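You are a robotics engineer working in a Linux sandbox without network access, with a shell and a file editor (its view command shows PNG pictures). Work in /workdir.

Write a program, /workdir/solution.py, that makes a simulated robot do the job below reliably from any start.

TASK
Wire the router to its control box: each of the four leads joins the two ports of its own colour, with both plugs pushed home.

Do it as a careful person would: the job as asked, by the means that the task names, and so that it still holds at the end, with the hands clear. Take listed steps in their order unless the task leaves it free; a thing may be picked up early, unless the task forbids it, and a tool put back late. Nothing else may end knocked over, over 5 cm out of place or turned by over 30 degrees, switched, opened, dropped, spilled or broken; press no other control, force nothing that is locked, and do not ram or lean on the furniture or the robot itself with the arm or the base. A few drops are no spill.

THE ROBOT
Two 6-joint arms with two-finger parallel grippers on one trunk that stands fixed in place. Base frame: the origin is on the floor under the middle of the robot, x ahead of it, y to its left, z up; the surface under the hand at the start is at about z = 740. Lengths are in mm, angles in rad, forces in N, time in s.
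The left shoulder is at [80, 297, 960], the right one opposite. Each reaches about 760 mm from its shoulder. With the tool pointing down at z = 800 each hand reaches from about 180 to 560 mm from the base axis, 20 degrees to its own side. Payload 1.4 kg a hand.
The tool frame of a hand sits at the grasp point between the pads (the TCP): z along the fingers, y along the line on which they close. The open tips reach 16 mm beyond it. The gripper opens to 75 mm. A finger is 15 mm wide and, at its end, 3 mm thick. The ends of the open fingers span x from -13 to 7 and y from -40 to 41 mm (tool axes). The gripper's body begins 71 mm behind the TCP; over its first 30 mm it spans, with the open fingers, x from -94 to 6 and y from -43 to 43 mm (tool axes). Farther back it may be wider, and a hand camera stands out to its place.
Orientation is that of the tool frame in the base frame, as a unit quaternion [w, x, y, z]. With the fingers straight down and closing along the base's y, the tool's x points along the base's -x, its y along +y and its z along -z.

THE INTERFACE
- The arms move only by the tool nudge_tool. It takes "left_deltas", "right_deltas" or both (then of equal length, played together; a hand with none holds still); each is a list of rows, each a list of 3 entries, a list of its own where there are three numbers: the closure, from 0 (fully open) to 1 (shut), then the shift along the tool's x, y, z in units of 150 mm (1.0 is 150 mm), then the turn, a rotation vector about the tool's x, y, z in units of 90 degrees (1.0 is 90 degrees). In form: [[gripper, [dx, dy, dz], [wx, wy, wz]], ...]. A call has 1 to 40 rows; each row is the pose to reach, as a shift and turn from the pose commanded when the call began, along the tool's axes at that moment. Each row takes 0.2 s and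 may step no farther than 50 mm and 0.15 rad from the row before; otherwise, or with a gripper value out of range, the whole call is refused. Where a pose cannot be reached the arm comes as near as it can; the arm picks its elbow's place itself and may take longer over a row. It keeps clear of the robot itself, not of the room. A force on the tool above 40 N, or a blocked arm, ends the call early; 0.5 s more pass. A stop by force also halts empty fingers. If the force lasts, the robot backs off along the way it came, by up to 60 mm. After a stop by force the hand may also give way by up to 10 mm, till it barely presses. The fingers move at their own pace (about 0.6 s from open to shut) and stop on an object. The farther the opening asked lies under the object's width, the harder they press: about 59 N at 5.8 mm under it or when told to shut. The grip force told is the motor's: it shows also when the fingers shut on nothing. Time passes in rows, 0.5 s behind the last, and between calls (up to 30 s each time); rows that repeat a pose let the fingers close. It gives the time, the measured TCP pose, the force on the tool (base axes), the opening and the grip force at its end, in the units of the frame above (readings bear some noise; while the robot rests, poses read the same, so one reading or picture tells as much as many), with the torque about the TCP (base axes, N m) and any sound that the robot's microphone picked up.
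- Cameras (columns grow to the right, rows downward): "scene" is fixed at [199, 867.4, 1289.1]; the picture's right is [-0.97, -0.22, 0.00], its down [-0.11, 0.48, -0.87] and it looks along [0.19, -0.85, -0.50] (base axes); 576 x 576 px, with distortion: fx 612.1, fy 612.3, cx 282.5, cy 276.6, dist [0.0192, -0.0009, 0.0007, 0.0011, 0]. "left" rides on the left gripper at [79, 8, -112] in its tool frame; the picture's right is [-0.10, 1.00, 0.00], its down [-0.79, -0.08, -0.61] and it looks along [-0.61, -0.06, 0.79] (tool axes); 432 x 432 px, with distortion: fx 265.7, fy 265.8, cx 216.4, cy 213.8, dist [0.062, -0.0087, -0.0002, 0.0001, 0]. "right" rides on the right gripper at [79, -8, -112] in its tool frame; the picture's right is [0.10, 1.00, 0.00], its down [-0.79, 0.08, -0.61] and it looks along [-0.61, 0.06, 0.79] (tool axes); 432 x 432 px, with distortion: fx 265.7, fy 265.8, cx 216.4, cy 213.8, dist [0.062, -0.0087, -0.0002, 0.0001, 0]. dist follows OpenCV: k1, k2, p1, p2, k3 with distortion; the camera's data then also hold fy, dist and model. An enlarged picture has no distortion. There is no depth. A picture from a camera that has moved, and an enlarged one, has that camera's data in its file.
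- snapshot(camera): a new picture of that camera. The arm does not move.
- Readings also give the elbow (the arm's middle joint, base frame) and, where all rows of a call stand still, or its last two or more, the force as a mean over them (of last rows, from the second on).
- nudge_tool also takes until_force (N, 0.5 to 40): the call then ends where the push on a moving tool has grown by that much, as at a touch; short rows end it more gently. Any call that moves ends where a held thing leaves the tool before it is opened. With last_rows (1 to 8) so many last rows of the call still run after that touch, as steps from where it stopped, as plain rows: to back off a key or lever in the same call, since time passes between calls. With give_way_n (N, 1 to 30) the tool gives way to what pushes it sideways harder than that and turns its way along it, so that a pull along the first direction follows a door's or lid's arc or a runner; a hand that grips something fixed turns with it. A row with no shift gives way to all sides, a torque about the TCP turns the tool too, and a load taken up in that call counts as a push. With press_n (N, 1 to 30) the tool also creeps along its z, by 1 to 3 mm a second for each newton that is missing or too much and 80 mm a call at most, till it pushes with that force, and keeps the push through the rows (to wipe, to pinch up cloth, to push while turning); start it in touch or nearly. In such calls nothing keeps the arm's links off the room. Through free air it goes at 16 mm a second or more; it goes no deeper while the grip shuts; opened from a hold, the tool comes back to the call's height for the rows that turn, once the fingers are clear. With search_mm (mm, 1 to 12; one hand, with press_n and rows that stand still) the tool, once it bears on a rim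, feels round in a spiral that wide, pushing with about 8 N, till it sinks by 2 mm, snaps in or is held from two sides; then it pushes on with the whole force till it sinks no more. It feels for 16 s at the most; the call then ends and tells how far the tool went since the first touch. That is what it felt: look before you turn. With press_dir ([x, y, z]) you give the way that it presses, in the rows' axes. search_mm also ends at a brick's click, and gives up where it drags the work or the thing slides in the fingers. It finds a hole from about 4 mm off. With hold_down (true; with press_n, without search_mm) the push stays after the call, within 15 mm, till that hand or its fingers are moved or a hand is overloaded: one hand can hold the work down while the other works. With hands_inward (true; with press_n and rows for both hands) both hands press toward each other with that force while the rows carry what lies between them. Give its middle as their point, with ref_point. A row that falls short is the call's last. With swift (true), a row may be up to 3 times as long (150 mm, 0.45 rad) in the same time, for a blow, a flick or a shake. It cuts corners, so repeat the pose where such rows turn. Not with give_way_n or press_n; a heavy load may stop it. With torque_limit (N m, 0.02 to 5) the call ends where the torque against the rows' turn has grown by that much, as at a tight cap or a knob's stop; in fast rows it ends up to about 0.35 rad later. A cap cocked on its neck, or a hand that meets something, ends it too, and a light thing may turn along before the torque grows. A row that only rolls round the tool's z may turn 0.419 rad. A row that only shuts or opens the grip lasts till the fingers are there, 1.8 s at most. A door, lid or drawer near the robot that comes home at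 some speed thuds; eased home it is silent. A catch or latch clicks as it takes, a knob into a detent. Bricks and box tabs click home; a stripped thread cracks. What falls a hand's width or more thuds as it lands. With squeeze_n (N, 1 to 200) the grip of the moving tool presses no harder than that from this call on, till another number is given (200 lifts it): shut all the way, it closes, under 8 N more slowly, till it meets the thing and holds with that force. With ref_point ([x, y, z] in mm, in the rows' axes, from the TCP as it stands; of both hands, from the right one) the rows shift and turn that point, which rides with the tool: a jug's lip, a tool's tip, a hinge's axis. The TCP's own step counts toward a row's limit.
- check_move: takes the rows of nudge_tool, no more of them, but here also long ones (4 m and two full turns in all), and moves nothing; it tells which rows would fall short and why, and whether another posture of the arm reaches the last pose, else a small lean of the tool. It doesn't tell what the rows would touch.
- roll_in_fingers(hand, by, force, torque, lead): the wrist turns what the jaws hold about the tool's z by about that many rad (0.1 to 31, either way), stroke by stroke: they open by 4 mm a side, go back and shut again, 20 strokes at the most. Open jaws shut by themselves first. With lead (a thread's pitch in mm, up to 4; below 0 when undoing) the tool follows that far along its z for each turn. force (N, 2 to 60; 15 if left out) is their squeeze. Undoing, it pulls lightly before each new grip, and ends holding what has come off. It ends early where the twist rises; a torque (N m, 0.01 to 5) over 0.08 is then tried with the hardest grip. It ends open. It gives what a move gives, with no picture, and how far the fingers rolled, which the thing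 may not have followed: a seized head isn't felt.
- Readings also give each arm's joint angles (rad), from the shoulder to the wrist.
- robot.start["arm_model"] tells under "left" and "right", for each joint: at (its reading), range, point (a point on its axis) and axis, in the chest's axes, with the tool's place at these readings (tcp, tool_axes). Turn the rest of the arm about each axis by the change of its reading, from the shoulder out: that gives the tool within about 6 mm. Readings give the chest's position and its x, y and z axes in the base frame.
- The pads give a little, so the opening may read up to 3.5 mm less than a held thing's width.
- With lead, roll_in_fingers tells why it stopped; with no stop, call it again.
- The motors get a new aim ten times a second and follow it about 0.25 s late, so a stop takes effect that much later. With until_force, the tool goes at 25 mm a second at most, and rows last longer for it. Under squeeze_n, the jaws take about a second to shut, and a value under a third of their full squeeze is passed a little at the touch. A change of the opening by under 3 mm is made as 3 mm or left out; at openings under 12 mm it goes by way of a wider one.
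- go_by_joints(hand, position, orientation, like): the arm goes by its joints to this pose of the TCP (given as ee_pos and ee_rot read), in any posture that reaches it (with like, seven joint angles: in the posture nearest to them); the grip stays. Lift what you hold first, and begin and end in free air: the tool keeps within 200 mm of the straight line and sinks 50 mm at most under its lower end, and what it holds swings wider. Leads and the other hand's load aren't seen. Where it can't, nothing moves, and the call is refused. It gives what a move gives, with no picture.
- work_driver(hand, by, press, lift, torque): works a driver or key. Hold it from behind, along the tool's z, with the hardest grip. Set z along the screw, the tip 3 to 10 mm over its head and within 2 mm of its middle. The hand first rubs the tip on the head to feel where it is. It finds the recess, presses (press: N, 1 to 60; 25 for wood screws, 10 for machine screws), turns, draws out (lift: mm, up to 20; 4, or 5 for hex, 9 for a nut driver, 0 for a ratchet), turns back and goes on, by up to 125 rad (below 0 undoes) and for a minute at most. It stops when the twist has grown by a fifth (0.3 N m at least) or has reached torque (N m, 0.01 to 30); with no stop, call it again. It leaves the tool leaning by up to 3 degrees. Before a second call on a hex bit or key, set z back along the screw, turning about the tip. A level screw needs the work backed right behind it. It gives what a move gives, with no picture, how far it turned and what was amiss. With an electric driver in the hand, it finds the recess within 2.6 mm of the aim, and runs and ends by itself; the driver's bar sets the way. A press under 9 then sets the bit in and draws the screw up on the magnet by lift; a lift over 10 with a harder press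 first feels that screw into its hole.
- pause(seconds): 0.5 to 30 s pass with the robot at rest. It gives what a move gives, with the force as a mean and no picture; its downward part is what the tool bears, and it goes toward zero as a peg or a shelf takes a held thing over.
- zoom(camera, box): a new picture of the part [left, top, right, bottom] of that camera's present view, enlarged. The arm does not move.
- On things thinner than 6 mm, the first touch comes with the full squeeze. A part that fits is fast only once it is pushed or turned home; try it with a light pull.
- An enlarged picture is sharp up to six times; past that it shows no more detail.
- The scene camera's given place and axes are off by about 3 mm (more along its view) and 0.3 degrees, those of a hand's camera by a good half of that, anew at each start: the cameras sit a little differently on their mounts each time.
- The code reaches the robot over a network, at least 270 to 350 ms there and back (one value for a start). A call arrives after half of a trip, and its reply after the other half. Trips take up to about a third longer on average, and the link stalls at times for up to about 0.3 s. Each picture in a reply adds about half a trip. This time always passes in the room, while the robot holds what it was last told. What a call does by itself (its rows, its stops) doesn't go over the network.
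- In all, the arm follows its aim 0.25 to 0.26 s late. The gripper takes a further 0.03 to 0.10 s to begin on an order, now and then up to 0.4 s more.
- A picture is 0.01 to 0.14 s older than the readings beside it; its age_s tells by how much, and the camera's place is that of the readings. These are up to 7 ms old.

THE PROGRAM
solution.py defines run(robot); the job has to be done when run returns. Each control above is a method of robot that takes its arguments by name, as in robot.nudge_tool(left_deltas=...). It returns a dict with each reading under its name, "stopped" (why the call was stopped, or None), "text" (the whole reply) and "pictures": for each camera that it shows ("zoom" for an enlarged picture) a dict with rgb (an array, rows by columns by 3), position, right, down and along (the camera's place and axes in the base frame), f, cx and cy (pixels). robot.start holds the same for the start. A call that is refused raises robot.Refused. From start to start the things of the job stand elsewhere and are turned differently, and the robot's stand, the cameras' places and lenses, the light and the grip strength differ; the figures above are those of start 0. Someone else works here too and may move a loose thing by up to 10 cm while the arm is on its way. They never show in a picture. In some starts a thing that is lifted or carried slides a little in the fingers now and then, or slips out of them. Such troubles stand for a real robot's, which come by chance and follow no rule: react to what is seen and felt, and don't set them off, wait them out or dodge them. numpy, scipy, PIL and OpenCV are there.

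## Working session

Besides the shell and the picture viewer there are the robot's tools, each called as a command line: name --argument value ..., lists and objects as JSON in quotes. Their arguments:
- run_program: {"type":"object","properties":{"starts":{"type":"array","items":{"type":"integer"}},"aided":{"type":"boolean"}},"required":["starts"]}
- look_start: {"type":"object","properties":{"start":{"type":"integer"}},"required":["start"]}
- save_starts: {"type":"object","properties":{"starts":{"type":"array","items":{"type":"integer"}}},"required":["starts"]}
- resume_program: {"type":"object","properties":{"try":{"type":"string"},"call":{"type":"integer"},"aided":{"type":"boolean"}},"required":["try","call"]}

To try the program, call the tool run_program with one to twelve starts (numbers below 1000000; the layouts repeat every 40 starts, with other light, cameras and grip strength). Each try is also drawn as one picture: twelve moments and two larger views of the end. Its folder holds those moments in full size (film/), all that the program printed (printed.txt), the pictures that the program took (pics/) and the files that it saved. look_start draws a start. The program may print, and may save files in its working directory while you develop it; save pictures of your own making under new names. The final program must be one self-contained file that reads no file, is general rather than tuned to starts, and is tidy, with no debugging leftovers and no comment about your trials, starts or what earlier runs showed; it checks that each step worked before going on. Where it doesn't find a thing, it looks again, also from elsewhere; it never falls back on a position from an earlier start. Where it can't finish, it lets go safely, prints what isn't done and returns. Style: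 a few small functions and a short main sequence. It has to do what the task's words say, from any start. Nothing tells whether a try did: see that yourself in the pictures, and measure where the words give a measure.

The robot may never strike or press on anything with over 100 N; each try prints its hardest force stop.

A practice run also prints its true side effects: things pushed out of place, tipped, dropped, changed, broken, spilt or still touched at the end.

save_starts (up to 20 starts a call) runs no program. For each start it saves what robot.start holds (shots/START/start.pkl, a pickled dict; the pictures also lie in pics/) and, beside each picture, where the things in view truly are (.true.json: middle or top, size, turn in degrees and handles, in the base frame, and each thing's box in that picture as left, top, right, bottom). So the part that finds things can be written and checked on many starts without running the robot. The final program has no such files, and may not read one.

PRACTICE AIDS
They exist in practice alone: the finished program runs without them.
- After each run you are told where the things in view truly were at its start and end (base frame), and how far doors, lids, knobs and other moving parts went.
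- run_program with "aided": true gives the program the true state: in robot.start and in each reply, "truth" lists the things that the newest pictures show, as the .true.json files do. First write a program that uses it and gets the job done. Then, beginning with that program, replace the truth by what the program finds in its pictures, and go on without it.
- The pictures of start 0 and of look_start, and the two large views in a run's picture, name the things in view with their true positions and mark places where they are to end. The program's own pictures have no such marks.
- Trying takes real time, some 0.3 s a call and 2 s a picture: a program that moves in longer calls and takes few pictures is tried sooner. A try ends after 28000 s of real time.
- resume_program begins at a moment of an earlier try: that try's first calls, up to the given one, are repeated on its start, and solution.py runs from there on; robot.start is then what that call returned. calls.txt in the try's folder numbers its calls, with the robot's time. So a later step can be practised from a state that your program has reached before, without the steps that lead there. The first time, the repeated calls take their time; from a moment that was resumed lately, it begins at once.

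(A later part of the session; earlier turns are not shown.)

View /workdir/tmp/t.png

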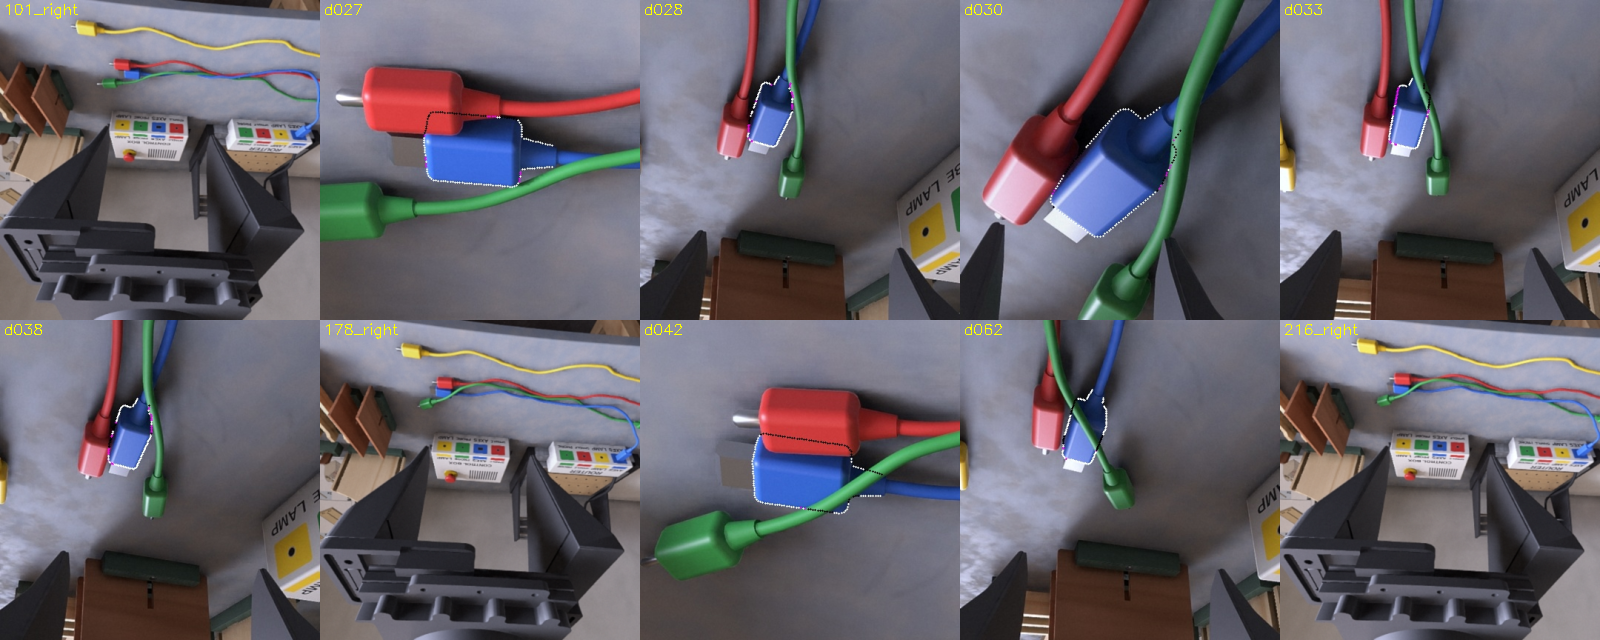

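```bash
cd /workdir && cat tmp/exp3.py | head -50; sed -n '/^def plug_pattern/,/^def aim_at_panel/p' src/c_model.py; grep -n "spot_plugs" src/*.py; grep -n "===== yellow left" runs/035_start3003/log.txt | head -7; awk '/===== yellow right/{f=1} f' runs/035_start3003/log.txt | grep -E "snap|^[0-9]+s" | sed -n 1,40p | tail -12 | cut -c1-100; awk '$2>985 && $2<1060' runs/035_start3003/calls.txt | head -40 | tr '\n' ';'
```

```text
def run(robot):
    import pickle
    now=robot.start; robot.start=pickle.load(open('/workdir/shots/38/start.pkl','rb'))
    arms = [Arm(robot, "left"), Arm(robot, "right")]
    for arm in arms: arm.take(now); arm.slacken()
    for arm in arms: arm.sync()
    panels=find_panels(arms)
    connect(arms,panels,panels[0],'blue')
    for arm in arms: arm.park()
def plug_pattern(yaw, cell):
    """Weights that answer to a plug seen from above: its colour on body and sleeve, none around them."""
    along, across = np.moveaxis(carry(pose(turn=-yaw * Z), level_grid((1, 1), (41, 41), 0, cell)), -1, 0)[:2]
    across = abs(across)
    zones = [(1.0, (abs(along) < 14) & (across < 6.5)), (0.3, (abs(along + 25) < 7) & (across < 2.5)),
             (-0.7, (abs(along) < 16) & (abs(across - 17) < 3)), (-0.3, (abs(along + 29) < 6) & (abs(across - 12) < 3)),
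             (-0.4, (abs(along - 29) < 5) & (across < 8))]
    return sum(weight * zone / zone.sum() for weight, zone in zones).astype(np.float32)


def spot_plugs(view, colour, middle, half, hidden=(), least=0.7):
    """Where plugs of that colour seem to lie on the table within half of middle, the likeliest first.

    hidden lists the corners of things that are to be overlooked.
    """
    mask, cell = view.masks[colour].copy(), 2.0
    for points in hidden:
        cv2.fillConvexPoly(mask, cv2.convexHull(view.pixels(points).clip(-3000, 3000).astype(np.int32)), 0)
    grid = level_grid(middle, np.add(half, 40), LYING, cell)
    disc, yaws = cv2.getStructuringElement(cv2.MORPH_ELLIPSE, (7, 7)), np.radians(np.arange(0, 360, 10))
    level = cv2.morphologyEx(sample(mask, view.pixels(grid)), cv2.MORPH_CLOSE, disc)  # fills in glare
    scores = np.array([cv2.filter2D(level, -1, plug_pattern(yaw, cell)) for yaw in yaws])
    best = scores.max(0) * (abs(grid[..., :2] - middle[:2]) <= half).all(-1)
    plugs = []
    while best.max() > least and len(plugs) < 4:
        i, j = np.unravel_index(best.argmax(), best.shape)
        plugs.append(pose(grid[i, j], yaws[scores[:, i, j].argmax()] * Z) @ inv(MIDDLE))
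        away = norm(grid - grid[i, j], axis=-1)
        best[(away < 24) | (away < 70) & (best < 1)] = 0
    return plugs


def aim_at_panel(view, panel, T):
src/c_model.py:141:def spot_plugs(view, colour, middle, half, hidden=(), least=0.7):
src/e_find.py:126:    return spot_plugs(view, colour, viewed.T[:3, 3] - 130 * X, (190, 380), hidden)
src/f_pick.py:113:    spots = spot_plugs(view, colour, on_table(view, plug), (1.4 * doubt,) * 2, least=0.5)
215:===== yellow left 7
224:===== yellow left 7
230:===== yellow left 10
238:===== yellow left 4
246:===== yellow left 13
288:===== yellow left 7
302:===== yellow left 7
838s l shut  F [-8.  7.  3.] w 14.8  
854s l tip (-22.3 2.9 -5.4 | 1.0 1.0 0.3) 0.33 F [-0. -1.  3.] w 14.8  
864s l tip (-5.8 1.5 -4.6 | -0.2 -0.8 -0.4) 0.36 F [-9.  7.  2.] w 14.8  
872s l tip (4.0 0.3 0.3 | 0.1 0.1 -0.3) 0.42 F [-20.  10.   0.] w 14.8  
878s l tip (9.3 0.3 0.4 | -1.1 -0.3 -0.6) 0.42 F [-25.   4.   2.] w 14.8  snap
944s r SYNC moved [ 1.8  2.8  3.   0.4 -0.2 -0.1] [  0.7  13.9 -10.8  10.3  11.9   4.7] F [-3. -8. -
1317s r SYNC moved [ 0.7  1.9  3.1  0.4 -0.1 -0.2] [  6.6  24.  -19.1  17.4  13.8   5.1] F [ -3. -12
1374s r SYNC moved [ 1.1  3.1  3.9  0.5 -0.2 -0. ] [  4.2  28.5 -28.8  23.4  14.3  12.9] F [ -3. -13
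1552s r SYNC moved [ 0.9  2.   2.3  0.2 -0.1 -0.1] [  2.8  15.1 -12.3   9.9  14.5   6.5] F [-3. -9. 
1679s r SYNC moved [ 0.2  0.8  3.3  0.4 -0.1 -0.2] [ 7.  18.4 -8.   8.8 15.9 10.9] F [ -3. -13.  -6.
1717s l SYNC moved [ 2.2  1.7  1.4  0.1 -0.1 -0.1] [ -8.2  17.8 -21.9  14.8   6.2 -10.3] F [-5. -5. 
1786s r SYNC moved [-1.4 -1.5 -3.  -0.2  0.2 -0. ] [ -4.  -20.7  14.8 -17.3  -7.9  -8.8] F [3. 5. 4.
552 985.6 s go_by_joints;553 986.0 s snapshot;554 986.7 s zoom;555 989.0 s zoom;556 992.2 s nudge_tool;557 993.2 s go_by_joints;558 997.6 s nudge_tool;559 998.6 s go_by_joints;560 999.0 s snapshot;561 999.7 s zoom;562 1002.4 s zoom;563 1005.0 s nudge_tool;564 1006.0 s go_by_joints;565 1006.4 s snapshot;566 1007.1 s zoom;567 1012.4 s nudge_tool;568 1013.5 s go_by_joints;569 1013.9 s snapshot;570 1014.6 s zoom;571 1016.8 s zoom;572 1022.2 s nudge_tool;573 1023.3 s go_by_joints;574 1025.7 s nudge_tool;575 1026.8 s go_by_joints;576 1027.1 s snapshot;577 1027.8 s zoom;578 1030.0 s zoom;579 1032.6 s nudge_tool;580 1033.7 s go_by_joints;581 1034.0 s snapshot;582 1034.8 s zoom;583 1036.8 s zoom;584 1040.0 s nudge_tool;585 1041.0 s go_by_joints;586 1041.3 s snapshot;587 1042.1 s zoom;588 1044.2 s zoom;589 1047.3 s nudge_tool;590 1048.4 s go_by_joints;591 1052.9 s nudge_tool;
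```

```bash
cd /workdir && cat final.sh mk.sh && wc -l src/* && cat src/a_geom.py src/b_view.py src/c_model.py
```

```text
cat src/[a-y]_*.py | grep -v '#D$' > solution.py
cat src/[a-y]_*.py tmp/dbg.py > solution.py
  101 src/a_geom.py
  104 src/b_view.py
  175 src/c_model.py
  177 src/d_arm.py
  171 src/e_find.py
  213 src/f_pick.py
  263 src/g_job.py
 1204 total
"""Wires the router to its control box: each lead's two plugs go into the ports of its colour.

Plugs and ports are found by fitting their outlines in the hand cameras' pictures. Each plug is taken from
the table, steered into its port by sight and pushed home; at the end all ports are checked.
Lengths are in mm, angles in rad, forces in N.
"""
import collections
import functools
import itertools

import cv2
import numpy as np
from scipy import ndimage
from scipy.optimize import nnls
from scipy.spatial.transform import Rotation

X, Y, Z = np.eye(3)
inv = np.linalg.inv
norm = np.linalg.norm


# ---------------------------------------------------------------- geometry

def pose(place=(0, 0, 0), turn=(0, 0, 0)):
    """A 4x4 transform from a place and a rotation vector or matrix."""
    T = np.eye(4)
    turn = np.asarray(turn, float)
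    T[:3, :3] = turn if turn.ndim == 2 else cv2.Rodrigues(turn)[0]
    T[:3, 3] = place
    return T


def rotvec(T):
    return Rotation.from_matrix(T[:3, :3]).as_rotvec()


def carry(T, points):
    return np.asarray(points, float) @ T[:3, :3].T + T[:3, 3]


def gap(A, B):
    """The shift and turn, in the outer frame, that lead from pose A to pose B."""
    return np.r_[B[:3, 3] - A[:3, 3], rotvec(B @ inv(A))]


def shifted(T, step):
    """Pose T shifted, and turned about its own place, along the outer axes."""
    step = np.r_[step, np.zeros(6 - len(step))]
    return pose(T[:3, 3] + step[:3], pose(turn=step[3:])[:3, :3] @ T[:3, :3])


def heading(T):
    return np.arctan2(T[1, 0], T[0, 0])


def hand_pose(place, yaw, tilt):
    """The tool with its fingers down, tipped forward by tilt and facing yaw."""
    return pose(place, yaw * Z) @ pose(turn=(np.pi - tilt) * Y)


class Chain:
    """The kinematics of one arm."""
    JOINTS = [0, 1, 3, 4, 5, 6]

    def __init__(self, start, side):
        model = start["arm_model"][side]
        self.at, self.range, points, axes = (np.array(model[key], float)[self.JOINTS]
                                             for key in ("at", "range", "point", "axis"))
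        chest = pose(start["chest position"], np.array(start["chest axes"]).T)
        self.points = carry(chest, points)
        self.axes = axes @ chest[:3, :3].T / norm(axes, axis=1)[:, None]
        self.tool = chest @ pose(model["tcp"], Rotation.from_matrix(np.array(model["tool_axes"]).T).as_matrix())

    def forward(self, q):
        """The tool's pose and its Jacobian (mm and rad)."""
        T, points, axes = np.eye(4), [], []
        for point, axis, angle in zip(self.points, self.axes, q - self.at):
            points.append(carry(T, point))
            axes.append(T[:3, :3] @ axis)
            T = T @ pose(point, axis * angle) @ pose(-point)
        T = T @ self.tool
        return T, np.c_[np.cross(axes, T[:3, 3] - np.array(points)), axes].T

    def inverse(self, T, q, margin=0.0):
        """Joint angles for a pose, and by how much (mm) they miss it.

        With a margin, the joints stay that far from their stops and the elbow stays bent.
        """
        weight = np.array([1, 1, 1, 200, 200, 200])
        low, high = self.range[:, 0] + margin, self.range[:, 1] - margin
        low[2] += 0.38 * (margin > 0)
        for _ in range(30):
            here, J = self.forward(q)
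            miss, J = gap(here, T) * weight, J * weight[:, None]
            pull = J.T @ miss
            J[:, (q <= low) & (pull < 0) | (q >= high) & (pull > 0)] = 0
            step = np.linalg.solve(J.T @ J + 20 * np.eye(6), J.T @ miss)
            q, last = np.clip(q + step / max(1, abs(step).max() / 0.3), low, high), q
            if abs(q - last).max() < 2e-5:
                break
        return q, norm(miss)


# ---------------------------------------------------------------- pictures

COLOURS = {  # hue, its tolerance (degrees), least saturation
    "yellow": (49, 11, 0.52), "red": (358, 16, 0.48), "green": (133, 30, 0.38), "blue": (222, 18, 0.52)}


class View:
    """A picture with its camera. T is the camera's pose as the arm reads it."""

    def __init__(self, reply):
        picture = next(iter(reply["pictures"].values()))
        self.rgb = picture["rgb"].astype(np.float32)
        self.size = np.array(self.rgb.shape[1::-1])
        axes = np.array([picture["right"], picture["down"], picture["along"]]).T
        self.T = pose(picture["position"], Rotation.from_matrix(axes).as_matrix())
        self.f = np.array([picture["f"], picture.get("fy", picture["f"])])
        self.centre = np.array([picture["cx"], picture["cy"]])
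        self.k1, self.k2 = picture.get("dist", np.zeros(2))[:2]
        self.hsv = cv2.cvtColor(cv2.GaussianBlur(self.rgb, (0, 0), 0.7) / 255, cv2.COLOR_RGB2HSV)
        self.masks = {colour: self.mask(*limits) for colour, limits in COLOURS.items()}
        r, g, b = self.layers = np.moveaxis(cv2.GaussianBlur(self.rgb, (0, 0), 0.6), -1, 0)
        self.strengths = {"red": r - np.maximum(g, b), "green": g - np.maximum(r, b),
                          "blue": b - np.maximum(r, g), "yellow": np.minimum(r, g) - b}

    def mask(self, hue, tolerance, saturation):
        h, s, v = np.moveaxis(self.hsv, -1, 0)
        vivid = (s * np.maximum(1, v / 0.65) > saturation) & (v > 0.13)
        return (vivid & (abs((h - hue + 180) % 360 - 180) < tolerance)).astype(np.float32)

    def project(self, points):
        """Pixels of points given in the camera's frame."""
        flat = points[..., :2] / np.maximum(points[..., 2:], 1)
        r2 = np.minimum((flat ** 2).sum(-1, keepdims=True), 3)
        return self.centre + self.f * flat * (1 + self.k1 * r2 + self.k2 * r2 ** 2)

    def pixels(self, points):
        """Pixels of points given in the base frame."""
        return self.project(carry(inv(self.T), points))


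def sample(image, pixels, outside=0.0):
    return ndimage.map_coordinates(image, [pixels[..., 1], pixels[..., 0]], order=1, cval=outside)


def find_edges(view, colour, pixels, normals, reach, faint):
    """How far out along each normal the nearest border of that colour lies (nan: none).

    With faint, any contrast counts where the colour's own border is lost in reflections.
    """
    steps = np.arange(-reach - 4, reach + 4.01, 0.5)
    lines, rows = pixels[:, None] + steps[:, None] * normals[:, None], np.arange(len(pixels))

    def slope(level):
        return ndimage.gaussian_filter1d(level, 1.6, axis=1, order=1)

    def nearest(contrast, allowed):
        mid = contrast[:, 8:-8]
        peaks = allowed & (mid > contrast[:, 7:-9]) & (mid >= contrast[:, 9:-7])
        at = np.argmin(np.where(peaks, abs(steps[8:-8]), 1e9), axis=1)
        a, b, c = (contrast[rows, at + 8 + k] for k in (-1, 0, 1))
        return np.where(peaks[rows, at], steps[at + 8] + 0.25 * (a - c) / np.minimum(a - 2 * b + c, -1e-6), np.nan)

    level = sample(view.strengths[colour], lines, np.nan)
    fall, inner, outer = -slope(level), level[:, 2:-14], level[:, 14:-2]
    offsets = nearest(fall, (fall[:, 8:-8] > 2) & (inner > 18) & (inner - outer > 16) & (outer < 0.55 * inner))
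    if faint:
        change = norm([slope(sample(layer, lines, np.nan)) for layer in view.layers], axis=0)
        strong = change[:, 8:-8] > np.maximum(3, 0.5 * change[:, 8:-8].max(1, keepdims=True))
        offsets = np.where(np.isnan(offsets), nearest(change, strong), offsets)
    return offsets


def fit_outline(view, outline, guess, spread, reach, faint=0):
    """Fits a thing's pose in the base frame to its coloured borders, up to reach pixels from guess.

    outline(view, T) lists (colour, points, pixel normals). The fit is drawn toward guess, whose
    uncertainty along and about its own axes is spread. Once the reach has shrunk to faint, faint
    borders count too. Gives the pose and the share of the outline that matched.
    """
    T, prior = guess, 1 / np.asarray(spread, float) ** 2
    for reach in [r for r in (40, 24, 16, 10, 6, 4, 3, 3) if r <= reach]:
        parts = outline(view, T)
        points, normals = (np.vstack([part[k] for part in parts]) for k in (1, 2))
        offsets = np.concatenate([find_edges(view, colour, view.pixels(carry(T, p)), n, reach, reach <= faint)
                                  for colour, p, n in parts])
        found = np.isfinite(offsets)
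        if found.sum() < 12:
            return T, 0.0
        points, normals = points[found], normals[found]
        aims = (view.pixels(carry(T, points)) * normals).sum(1) + offsets[found]

        def misses(T):
            return (view.pixels(carry(T, points)) * normals).sum(1) - aims

        for scale in np.geomspace(reach / 2, max(reach / 6, 0.35), 4):
            miss = misses(T)
            J = np.array([misses(T @ pose(e[:3], e[3:])) - miss for e in np.eye(6) * 1e-4]).T * 1e4
            weight = 1 / (1 + (miss / scale) ** 2) ** 2 / max(scale, 1) ** 2
            step = np.linalg.solve(J.T * weight @ J + np.diag(prior),
                                   -J.T @ (weight * miss) + prior * gap(np.eye(4), inv(T) @ guess))
            T = T @ pose(step[:3], step[3:])
    return T, (abs(misses(T)) < 0.8).sum() / len(found)


# ---------------------------------------------------------------- the things
# A plug's frame sits in the middle of its body's front face, a port's in its mouth; x points inward.

BODY_LENGTH, BODY_HEIGHT = 32.0, 16.0
SLEEVE_LENGTH, SLEEVE_RADII = 12.0, (5.0, 3.2)
BODY_WIDTH = {"yellow": 16.0, "red": 16.0, "green": 16.0, "blue": 18.0}
BODY_ROUND = {"yellow": 4.15, "red": 4.15, "green": 4.15, "blue": 2.85}
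PIN_LENGTH = {"yellow": 10.0, "red": 10.0, "green": 14.0, "blue": 13.0}
PORT_PITCH, PLATE_HALF, STRIPE, PANEL_TOP = 46.0, (18.0, 15.0), (3.0, 13.0), 23.0
TABLE, PORT_HEIGHT = 740.0, 785.0
HOME_GAPS = (0.8, 1.3, 1.3, 1.3)  # how far a plug may seem to stand out, check by check
LYING = TABLE + BODY_HEIGHT / 2
MIDDLE = pose(-BODY_LENGTH / 2 * X)
PORT_Y = PORT_PITCH * (1.5 - np.arange(4))


def plug_hulls(colour):
    """Points on the plug's two convex parts, its body and its sleeve."""
    k = np.arange(700) + 0.5
    height, angle = 1 - k / 350, k * np.pi * (3 - np.sqrt(5))
    ball = np.c_[height, np.sqrt(1 - height ** 2)[:, None] * np.c_[np.cos(angle), np.sin(angle)]]
    half = np.array([BODY_LENGTH, BODY_WIDTH[colour], BODY_HEIGHT]) / 2
    body = np.sign(ball) * (half - BODY_ROUND[colour]) + BODY_ROUND[colour] * ball - half[0] * X
    angle = np.linspace(0, 2 * np.pi, 48, endpoint=False)
    ring = np.c_[0 * angle, np.cos(angle), np.sin(angle)]
    sleeve = np.vstack([ring * SLEEVE_RADII[0], ring * SLEEVE_RADII[1] - SLEEVE_LENGTH * X]) - BODY_LENGTH * X
    return body, sleeve


@functools.lru_cache(None)
def plug_outline(colour):
    hulls = plug_hulls(colour)

    def outline(view, T):
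        rims = []
        for hull in hulls:
            pixels = view.pixels(carry(T, hull)).astype(np.float32)
            order = cv2.convexHull(pixels, returnPoints=False)[:, 0]
            rims.append((hull[np.r_[order, order[0]]], pixels[np.r_[order, order[0]]]))
        parts = []
        for (points, pixels), (_, other), count in zip(rims, rims[::-1], (130, 50)):
            way = np.r_[0, np.cumsum(norm(np.diff(pixels, axis=0), axis=1))]
            at = np.linspace(0, way[-1], count, endpoint=False)
            side = np.diff(pixels, axis=0)[np.searchsorted(way, at, "right") - 1]
            normals = side[:, ::-1] * [1, -1] / norm(side, axis=1)[:, None]
            points = np.array([np.interp(at, way, c) for c in points.T]).T
            free = [cv2.pointPolygonTest(other, tuple(p), True) < -2 for p in view.pixels(carry(T, points))]
            free &= points[:, 0] > 0.7 - BODY_LENGTH - SLEEVE_LENGTH
            parts.append((colour, points[free], normals[free]))
        return parts
    return outline


def on_side(outline):
    """The outline of a plug that has rolled a quarter turn."""
    roll = pose(turn=np.pi / 2 * X)
    return lambda view, T: [(colour, carry(roll, points), normals)
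                            for colour, points, normals in outline(view, T @ roll)]


def panel_outline(order):
    """The borders of a panel's four plates and of the stripes on its top, from left to right."""
    (wide, high), along = PLATE_HALF, np.linspace(-0.75, 0.75, 10)[:, None]
    sides = [(s * high * Z + along * wide * Y, s * Y) for s in (1, -1)]
    sides += [(s * wide * Y + along * high * Z, -s * Z) for s in (1, -1)]
    sides += [(x * X + PANEL_TOP * Z + along * wide * Y, s * Y) for x, s in zip(STRIPE, (-1, 1))]
    points = np.vstack([side[0] for side in sides])
    tangents = np.repeat([side[1] for side in sides], len(along), axis=0)

    def outline(view, T):
        parts = []
        for colour, y in zip(order, PORT_Y):
            side = view.pixels(carry(T, points + y * Y + tangents)) - view.pixels(carry(T, points + y * Y))
            parts.append((colour, points + y * Y, side[:, ::-1] * [-1, 1] / norm(side, axis=1)[:, None]))
        return parts
    return outline


class Panel:
    """A row of four ports: its pose, its colours from left to right, and how far each plug stands out."""

    def __init__(self, T, order):
        self.T, self.order, self.outline, self.gaps, self.arm = T, order, panel_outline(order), {}, None

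    def place(self, colour):
        return pose(PORT_Y[self.order.index(colour)] * Y)

    def port(self, colour):
        return self.T @ self.place(colour)

    def blocks(self):
        """The space (lowest and highest corner) that the box behind the panel and its plugs take up."""
        plugs = [([-44 - self.gaps[colour], y - 9, -8], [0, y + 9, 8])
                 for colour, y in zip(self.order, PORT_Y) if colour in self.gaps]
        return np.array([([0, -102, TABLE - PORT_HEIGHT], [250, 102, PANEL_TOP])] + plugs, float)


def corners(low, high):
    return np.array(list(itertools.product(*zip(low, high))), float)


def level_grid(middle, half, height, cell):
    xs, ys = (np.arange(m - h, m + h, cell) for m, h in zip(middle, half))
    return np.stack(np.broadcast_arrays(xs[:, None], ys, height), -1)


def spot_panels(view):
    """Rows of four plates in a picture, the clearest first."""
    found, cell = [], PORT_PITCH / 16
    for yaw in np.radians([0, -12, 12, -24, 24]):
        grid = carry(pose(turn=yaw * Z), level_grid((560, view.T[1, 3]), (220, 480), PORT_HEIGHT, cell))
        plates, pixels = {}, view.pixels(grid)
        for colour, mask in view.masks.items():
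            level = sample(mask, pixels)
            flank = cv2.blur(level, (3, 7))
            plates[colour] = cv2.blur(level, (11, 7)) - (np.roll(flank, 9, 1) + np.roll(flank, -9, 1)) / 2
        for order in itertools.permutations(COLOURS):
            row = np.array([np.roll(plates[colour], -round(y / cell), 1) for colour, y in zip(order, PORT_Y)])
            score = (row.mean(0) + row.min(0)) / 2
            at = np.unravel_index(score.argmax(), score.shape)
            found.append((score[at], pose(grid[at], yaw * Z), order))
    panels = []
    for score, T, order in sorted(found, key=lambda entry: -entry[0]):
        if score > 0.45 and all(norm(T[:3, 3] - panel.T[:3, 3]) > 150 for panel in panels):
            panels.append(Panel(T, order))
    return panels


def plug_pattern(yaw, cell):
    """Weights that answer to a plug seen from above: its colour on body and sleeve, none around them."""
    along, across = np.moveaxis(carry(pose(turn=-yaw * Z), level_grid((1, 1), (41, 41), 0, cell)), -1, 0)[:2]
    across = abs(across)
    zones = [(1.0, (abs(along) < 14) & (across < 6.5)), (0.3, (abs(along + 25) < 7) & (across < 2.5)),
             (-0.7, (abs(along) < 16) & (abs(across - 17) < 3)), (-0.3, (abs(along + 29) < 6) & (abs(across - 12) < 3)),
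             (-0.4, (abs(along - 29) < 5) & (across < 8))]
    return sum(weight * zone / zone.sum() for weight, zone in zones).astype(np.float32)


def spot_plugs(view, colour, middle, half, hidden=(), least=0.7):
    """Where plugs of that colour seem to lie on the table within half of middle, the likeliest first.

    hidden lists the corners of things that are to be overlooked.
    """
    mask, cell = view.masks[colour].copy(), 2.0
    for points in hidden:
        cv2.fillConvexPoly(mask, cv2.convexHull(view.pixels(points).clip(-3000, 3000).astype(np.int32)), 0)
    grid = level_grid(middle, np.add(half, 40), LYING, cell)
    disc, yaws = cv2.getStructuringElement(cv2.MORPH_ELLIPSE, (7, 7)), np.radians(np.arange(0, 360, 10))
    level = cv2.morphologyEx(sample(mask, view.pixels(grid)), cv2.MORPH_CLOSE, disc)  # fills in glare
    scores = np.array([cv2.filter2D(level, -1, plug_pattern(yaw, cell)) for yaw in yaws])
    best = scores.max(0) * (abs(grid[..., :2] - middle[:2]) <= half).all(-1)
    plugs = []
    while best.max() > least and len(plugs) < 4:
        i, j = np.unravel_index(best.argmax(), best.shape)
        plugs.append(pose(grid[i, j], yaws[scores[:, i, j].argmax()] * Z) @ inv(MIDDLE))
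        away = norm(grid - grid[i, j], axis=-1)
        best[(away < 24) | (away < 70) & (best < 1)] = 0
    return plugs


def aim_at_panel(view, panel, T):
    """Shifts a rough panel pose across the picture until its plates cover their colours."""
    score, reach = 0, int(0.24 * view.f[0])
    for colour, y in zip(panel.order, PORT_Y):
        plate = np.zeros(view.size[::-1], np.float32)
        for grow, weight in ((5, -0.8), (0, 1)):
            half = np.r_[0, np.add(PLATE_HALF, grow)]
            pixels = view.pixels(carry(T, corners(-half, half) + y * Y))
            cv2.fillConvexPoly(plate, cv2.convexHull(pixels.astype(np.int32)), weight)
        score = score + cv2.matchTemplate(np.pad(view.masks[colour], reach), plate, cv2.TM_CCORR)
    shift = np.array(cv2.minMaxLoc(score)[3]) - reach
    ray = carry(inv(view.T), T[:3, 3])
    return view.T @ pose(np.r_[shift / view.f * ray[2], 0]) @ inv(view.T) @ T
```

```bash
cd /workdir && cat src/d_arm.py src/e_find.py
```

```text
# ---------------------------------------------------------------- the arms

FULL_OPENING, SAFE_HEIGHT = 75.0, 880.0
STAND_FRONT = 207.0  # with the hand at the table, its camera has to stay ahead of the robot's stand
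STIFFNESS = np.array([80, 80, 80, 10, 10, 10]) * 1e3  # of the joints, N mm / rad
FLEX = 1e-3  # how far the hand tips up per newton of push, rad
CARE = np.array([0.4, 1, 1, 30, 30, 30])  # how much a plug's errors count, per mm and rad


class Setback(Exception):
    """A step did not work out, so the plug has to be looked for anew."""


def slack(q):
    """How far friction holds each joint behind its order (rad)."""
    return np.array([7, 14 + 19 * np.sin(abs(q[1])), 17, 16, 12, 10]) * 1e-3


def steadiest_change(J, step, lead, limit):
    """The joint change for a small step. Joints rather keep their direction, as turning round is inexact."""
    J, best = J * CARE[:, None], (np.inf, None)
    for way in np.array(list(itertools.product((1, -1), repeat=6))):
        size, miss = nnls(np.vstack([J * way, 8 * np.eye(6)]), np.r_[CARE * step, np.zeros(6)], maxiter=100)
        doubt = 0.1 * (way * limit - lead) * norm(J, axis=0)
        best = min(best, (np.hypot(miss, norm(doubt[size > 0])), way * size), key=lambda entry: entry[0])
    return best[1]


class Arm:
    """One arm, ordered joint by joint so that friction and softness can be made up for.

    Each joint's order exceeds its measured angle q by lead (friction) and load (a push that is asked for).
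    """

    def __init__(self, robot, side):
        self.robot, self.side, self.chain = robot, side, Chain(robot.start, side)
        self.sign = 1 if side == "left" else -1
        self.opening, self.error, self.parked, self.tried = FULL_OPENING, np.eye(4), False, []
        self.take(robot.start)
        self.slacken()
        self.lens = View({"pictures": {side: robot.start["pictures"][side]}})
        self.camera = inv(self.T) @ self.lens.T

    def take(self, reply):
        w, x, y, z = reply[self.side + "_ee_rot"]
        self.T = pose(reply[self.side + "_ee_pos"], Rotation.from_quat([x, y, z, w]).as_matrix())
        self.q = self.chain.inverse(self.T, np.array(reply[self.side + "_joint angles"])[Chain.JOINTS])[0]
        self.width, self.heard, self.reply = reply[self.side + "_width"], reply.get("heard") or "", reply

    def slacken(self):
        """After a stop, the robot's order is the measured pose."""
        self.order, self.lead, self.load = self.q.copy(), np.zeros(6), np.zeros(6)

    def sync(self):
        """Gives the present order anew as an absolute pose, since nudges only add to the last."""
        T = self.chain.forward(self.order)[0]
        x, y, z, w = Rotation.from_matrix(T[:3, :3]).as_quat()
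        was = self.T  #D
        try:
            self.take(self.robot.go_by_joints(hand=self.side, position=T[:3, 3].tolist(), orientation=[w, x, y, z],
                                              like=list(self.reply[self.side + "_joint angles"])))
        except self.robot.Refused:
            print('REFUSED sync')  #D
            return
        if norm(gap(was, self.T)[:3]) > 3: say(self, 'SYNC moved', gap(was, self.T) * DEG, (self.order - self.q) * 1e3)  #D
        self.lead = np.clip(self.order - self.q, -slack(self.q), slack(self.q))

    def play(self, orders, **options):
        """Plays joint orders, one a row. False if the robot stopped on the way."""
        steps, self.error, self.parked = [], np.eye(4), False
        for order in np.clip(orders, *self.chain.range.T):
            last = steps[-1] if steps else self.order
            step = self.chain.forward((last + order) / 2)[1] @ (order - last)
            count = int(max(norm(step[:3]) / 46, norm(step[3:]) / 0.135, abs(order - last).max() / 0.25)) + 1
            steps += list(np.linspace(last, order, count + 1)[1:])
        for first in range(0, len(steps), 40):
            origin, part = inv(self.chain.forward(self.order)[0]), steps[first:first + 40]
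            rows = [[1 - self.opening / FULL_OPENING, (D[:3, 3] / 150).tolist(), (rotvec(D) * 2 / np.pi).tolist()]
                    for D in (origin @ self.chain.forward(order)[0] for order in part)]
            self.take(self.robot.nudge_tool(**{self.side + "_deltas": rows}, **options))
            self.order = part[-1]
            if self.reply["stopped"] or "out of reach" in self.reply["text"]:
                say(self, 'STOP', [line for line in self.reply["text"].split("\n") if "out of reach" in line])  #D
                self.slacken()
                return False
        return True

    def travel(self, *goals, speed=40.0):
        """Moves along straight lines, by speed mm a row. False if the robot stopped on the way."""
        T, q, orders = self.T, self.q, []
        for goal in goals:
            step = gap(T, goal)
            count = int(max(norm(step[:3]) / speed, norm(step[3:]) / 0.11)) + 1
            for k in range(1, count + 1):
                q, last = self.chain.inverse(shifted(T, step * k / count), q, 0.05)[0], q
                self.lead = np.where(abs(q - last) > 1e-3, np.sign(q - last) * slack(q), self.lead)
                orders.append(q + self.lead)
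            T = goal
        self.load = np.zeros(6)
        return self.play(orders + orders[-1:] * 3)

    def adjust(self, part, goal, force=0, gain=0.9):
        """Moves a part that rides with the tool a little toward goal, pushing along goal's x with force."""
        J, limit, before = self.chain.forward(self.q)[1], slack(self.q), self.q
        J[:3] += np.cross(J[3:].T, part[:3, 3] - self.T[:3, 3]).T
        J = np.kron(np.eye(2), goal[:3, :3].T) @ J
        change = gain * steadiest_change(J, gap(inv(goal) @ part, np.eye(4)), self.lead, limit)
        load = force * (J[0] / STIFFNESS + np.linalg.lstsq(J, np.r_[0, 0, 0, FLEX * Y], rcond=1e-4)[0])
        lead = np.where(abs(change) > 3e-4, 0.9 * np.sign(change) * limit + 0.1 * self.lead, self.lead)
        order = self.order + change + lead - self.lead + load - self.load
        ramp = np.linspace(self.order, order, min(int(abs(load - self.load).max() / 0.04), 11) + 2)[1:]
        self.load = load
        if self.play([*ramp, order, order]):
            moved = self.q - before
            self.lead = np.clip(lead + change - moved, -limit, limit)
            if not force:
                self.lead = np.where(abs(moved) > 1.5e-3, np.sign(moved) * limit, self.lead)

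    def settle(self, part, goal, tolerance):
        """Adjusts until a part, given in the tool's frame, is at goal by the readings."""
        for _ in range(2):
            if norm(CARE * gap(inv(goal) @ self.T @ part, np.eye(4))) > tolerance:
                self.adjust(self.T @ part, goal)

    def relax(self):
        """Stops pushing."""
        order, self.load = self.order - self.load, np.zeros(6)
        self.play(np.linspace(self.order, order, 4))

    def grip(self, opening):
        self.opening = opening
        self.play([self.order] * 5)

    def is_laden(self):
        return self.opening == 0 and 12 < self.width < 28

    def holds(self, colour):
        """Whether the fingers lie flat on the sides of a plug."""
        return self.is_laden() and -2.4 < self.width - BODY_WIDTH[colour] < 0.5

    def reaches(self, *goals):
        """Whether the tool can take these poses near the table, with room to spare in the joints."""
        q = self.chain.at
        for goal in goals:
            q, miss = self.chain.inverse(goal, q, 0.1)
            if miss > 0.5 or (goal @ self.camera)[0, 3] < STAND_FRONT:
                return False
        return True

    def look(self, points=None, margin=0):
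        """A picture, enlarged to the given points."""
        if points is None:
            reply = self.robot.snapshot(camera=self.side)
        else:
            self.lens.T = self.error @ self.T @ self.camera
            pixels = np.clip(self.lens.pixels(points), 0, self.lens.size)
            half = np.clip(np.ptp(pixels, axis=0).max() / 2 + margin, 36, self.lens.size.min() / 2)
            middle = np.clip((pixels.min(0) + pixels.max(0)) / 2, half, self.lens.size - half)
            reply = self.robot.zoom(camera=self.side, box=np.r_[middle - half, middle + half].round().tolist())
        if reply.get("heard"): print('HEARD in look', reply["heard"])  #D
        view = View(reply)
        view.T = self.error @ self.T @ self.camera
        return view

    def rise(self, goal):
        """Goes up above everything on the table, and from there to goal."""
        up = shifted(self.T, max(SAFE_HEIGHT - self.T[2, 3], 0) * Z)
        self.opening = FULL_OPENING if self.T[2, 3] > SAFE_HEIGHT - 20 else self.opening
        arrived = self.travel(up, goal)
        self.sync()
        return arrived

    def park(self):
        if not self.parked:
            self.parked = self.rise(hand_pose((290, 470 * self.sign, 1010), 0.3 * self.sign, 0.1))


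# ---------------------------------------------------------------- finding things

def plug_corners(plug):
    return carry(plug, corners((-44, -9, -8), (8, 9, 8)))


def best_fit(fits):
    return max(fits, key=lambda fit: fit[1])


def fit_lying(view, colour, guess):
    """The pose of a plug that lies about there, and the share of its outline that is seen."""
    reach, outline = 8 * view.f[0] / norm(guess[:3, 3] - view.T[:3, 3]), plug_outline(colour)
    shapes = [outline] if BODY_WIDTH[colour] == BODY_HEIGHT else [outline, on_side(outline)]
    T, share = best_fit(fit_outline(view, shape, guess, [15, 15, 15, 0.07, 0.07, 0.3], reach) for shape in shapes)
    return T, share * (abs(gap(guess @ MIDDLE, T @ MIDDLE)[2]) < 30)


def on_table(view, plug):
    """Where the line of sight to a plug's middle comes down to the height of a lying plug."""
    eye, middle = view.T[:3, 3], (plug @ MIDDLE)[:3, 3]
    return eye + (middle - eye) * (LYING - eye[2]) / (middle[2] - eye[2])


def in_line(view, plug, other):
    """A plug's pose turned about the eye until it covers another, as if the camera leaned."""
    eye = view.T[:3, 3]
    a, b = ((T @ MIDDLE)[:3, 3] - eye for T in (plug, other))
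    return pose(eye, np.cross(a, b) / norm(a) / norm(b)) @ pose(-eye) @ plug


def with_sleeve(view, colour, T, share):
    """Marks a plug's fit down, to half at most, if its sleeve does not show."""
    sleeve = carry(T, np.linspace(-36, -46, 6)[:, None] * X)
    return T, share * (0.5 + 0.5 * sample(view.masks[colour], view.pixels(sleeve)).mean())


def take_turn(arms, arm):
    """Gets the other arm out of this one's way."""
    next(other for other in arms if other is not arm).park()
    return arm


def overlook(arm, x, y):
    """Takes a wide picture of the table in front of a panel at about x, y."""
    arm.rise(hand_pose((250, y, 1020), 0, np.arctan2(x - 135, 315) - 0.56))
    if arm.width < FULL_OPENING - 5:
        arm.grip(FULL_OPENING)
    return arm.look()


def level(eye, T):
    """The turn about the eye that makes a panel seen at T level and brings it to its true height."""
    error = np.eye(4)
    for _ in range(3):
        slopes = np.cross([T[:3, 3] - eye, T[:3, 1]], Z)[:, :2]
        turn = pose(eye, np.r_[np.linalg.solve(slopes, [PORT_HEIGHT - T[2, 3], -T[2, 1]]), 0]) @ pose(-eye)
        T, error = turn @ T, turn @ error
    return error


def measure_gaps(view, panel, T):
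    """Notes which ports of a panel seen at T hold a plug, and how far each stands out."""
    panel.gaps = {}
    for colour in COLOURS:
        port, fits = T @ panel.place(colour), []
        for out, play in ((0, 0), (4, 0), (4, 1), (8, 1), (12, 1)):  # a plug that stands out may droop
            spread = [3, 0.3 + 0.6 * play, 0.3, 0.02, 0.02 + 0.03 * play, 0.1]
            plug, share = fit_outline(view, plug_outline(colour), port @ pose(-out * X), spread, 4)
            fits.append(with_sleeve(view, colour, plug, share - 0.08 * play))
        plug, score = best_fit(fits)
        if score > 0.27:
            panel.gaps[colour] = -(inv(port) @ plug)[0, 3]
        if score > 0.15: print(colour, '%.2f %.1f' % (score, -(inv(port) @ plug)[0, 3]), end='; ')  #D


def measure_panel(arm, view, panel):
    """Measures a panel from above, and learns from it how the camera truly leans."""
    spread = [30, 30, 30, 0.1, 0.1, 0.1]
    rough = fit_outline(view, panel.outline, aim_at_panel(view, panel, panel.T), spread, 6)[0]
    close = arm.look(carry(rough, corners((-45, -100, -15), (15, 100, 23))))
    T, share = fit_outline(close, panel.outline, rough, spread, 10)
    draw(close, panel.outline, T, 'panel')  #D
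    if share < 0.4:
        print('PANEL unclear', share)  #D
        return False
    measure_gaps(close, panel, T)
    arm.error = level(view.T[:3, 3], T)
    view.T, T = arm.error @ view.T, arm.error @ T
    panel.T = pose(T[:3, 3], heading(T) * Z)
    print('panel', panel.order[0], round(share, 2), show(T))  #D
    return True


def find_panels(arms):
    """Both panels, the left one first."""
    panels = []
    for (x, y), arm in itertools.product([(650, 170), (560, 60), (650, 320), (480, 200)], arms):
        view = overlook(take_turn(arms, arm), x, y * arm.sign)
        panel = next((panel for panel in spot_panels(view)
                      if all(norm(panel.T[:3, 3] - known.T[:3, 3]) > 150 for known in panels)), None)
        if panel and measure_panel(arm, view, panel):
            panels.append(panel)
        if len(panels) == 2:
            panels.sort(key=lambda panel: -panel.T[1, 3])
            panels[0].arm, panels[1].arm = arms
            return panels
    raise Setback("the two rows of ports were not found")


def survey(arms, panel, aside=0):
    """Measures a panel anew, from further aside if need be, and gives a wide picture of the table before it."""
    for shift in (aside, aside + 60, aside - 60):
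        view = overlook(take_turn(arms, panel.arm), panel.T[0, 3], panel.T[1, 3] + shift * panel.arm.sign)
        if measure_panel(panel.arm, view, panel):
            break
    return view


def spot_loose(view, colour, panels, viewed):
    """Where plugs of that colour seem to lie in the survey of one panel."""
    hidden = [carry(panel.T, corners(low - margin, high + margin)) for panel in panels for low, high in panel.blocks()
              for margin in [np.array([2, 2, 2] if panel is viewed else [15, 30, 5])]]
    return spot_plugs(view, colour, viewed.T[:3, 3] - 130 * X, (190, 380), hidden)


def lead_order(view, panels):
    """The colours from the lead nearest to the ports on, so that none gets covered. The widest span comes last."""
    table = level_grid(panels[0].T[:2, 3] - (130, 160), (125, 300), TABLE, 3)
    seen = {colour: sample(mask, view.pixels(table)).sum(1) + 1e-6 for colour, mask in view.masks.items()}
    widest = max(COLOURS, key=lambda colour: panels[0].port(colour)[1, 3] - panels[1].port(colour)[1, 3])
    return sorted(COLOURS, key=lambda colour: (colour == widest, -np.average(table[:, 0, 0], weights=seen[colour])))


def port_order(arms, panels):
    """The ports, lead by lead. A plug that lies where a cable will come to hang goes in before that cable."""
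    views, ports = {panel: survey(arms, panel) for panel in panels[::-1]}, []
    for colour, panel in itertools.product(lead_order(views[panels[0]], panels), panels):
        bight = carry(panel.port(colour), (-85, -45 * panel.arm.sign, LYING - PORT_HEIGHT))
        outward = panel.order[::-panel.arm.sign]
        under = [other for other in outward[:outward.index(colour)]
                 if any(norm((plug @ MIDDLE)[:3, 3] - bight) < 72
                        for plug in spot_loose(views[panel], other, panels, panel))]
        ports += [(name, panel) for name in under + [colour] if (name, panel) not in ports]
    print('order', [name[0] + panel.arm.side[0] for name, panel in ports])  #D
    return ports


def measure_lying(arm, colour, rough):
    """Takes a close look at a spotted plug, which may point either way. None if it is no plug."""
    view, flipped = arm.look(plug_corners(rough), 12), rough @ MIDDLE @ pose(turn=np.pi * Z) @ inv(MIDDLE)
    plug, score = best_fit(with_sleeve(view, colour, *fit_lying(view, colour, guess)) for guess in (rough, flipped))
    draw(view, plug_outline(colour), plug, 'plug'); print('plug', colour, round(score, 2), show(plug))  #D
    return pose(on_table(view, plug), heading(plug) * Z) @ inv(MIDDLE) if score > 0.42 else None


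def find_plug(arms, panels, panel, colour):
    """The loose plug farthest toward a panel's side (None if one sits in the port), and the picture that shows it."""
    for viewed, aside in itertools.product([panel] + [p for p in panels if p is not panel], (0, 110, -110)):
        view, found = survey(arms, viewed, aside), None
        if colour in panel.gaps:
            return None, view
        for rough in spot_loose(view, colour, panels, viewed):
            if found is None or (rough[1, 3] - found[1, 3]) * panel.arm.sign > 100:
                plug = measure_lying(viewed.arm, colour, rough)
                found = found if plug is None else plug
        if found is not None:
            return found, view
    raise Setback("no loose plug was seen")
```

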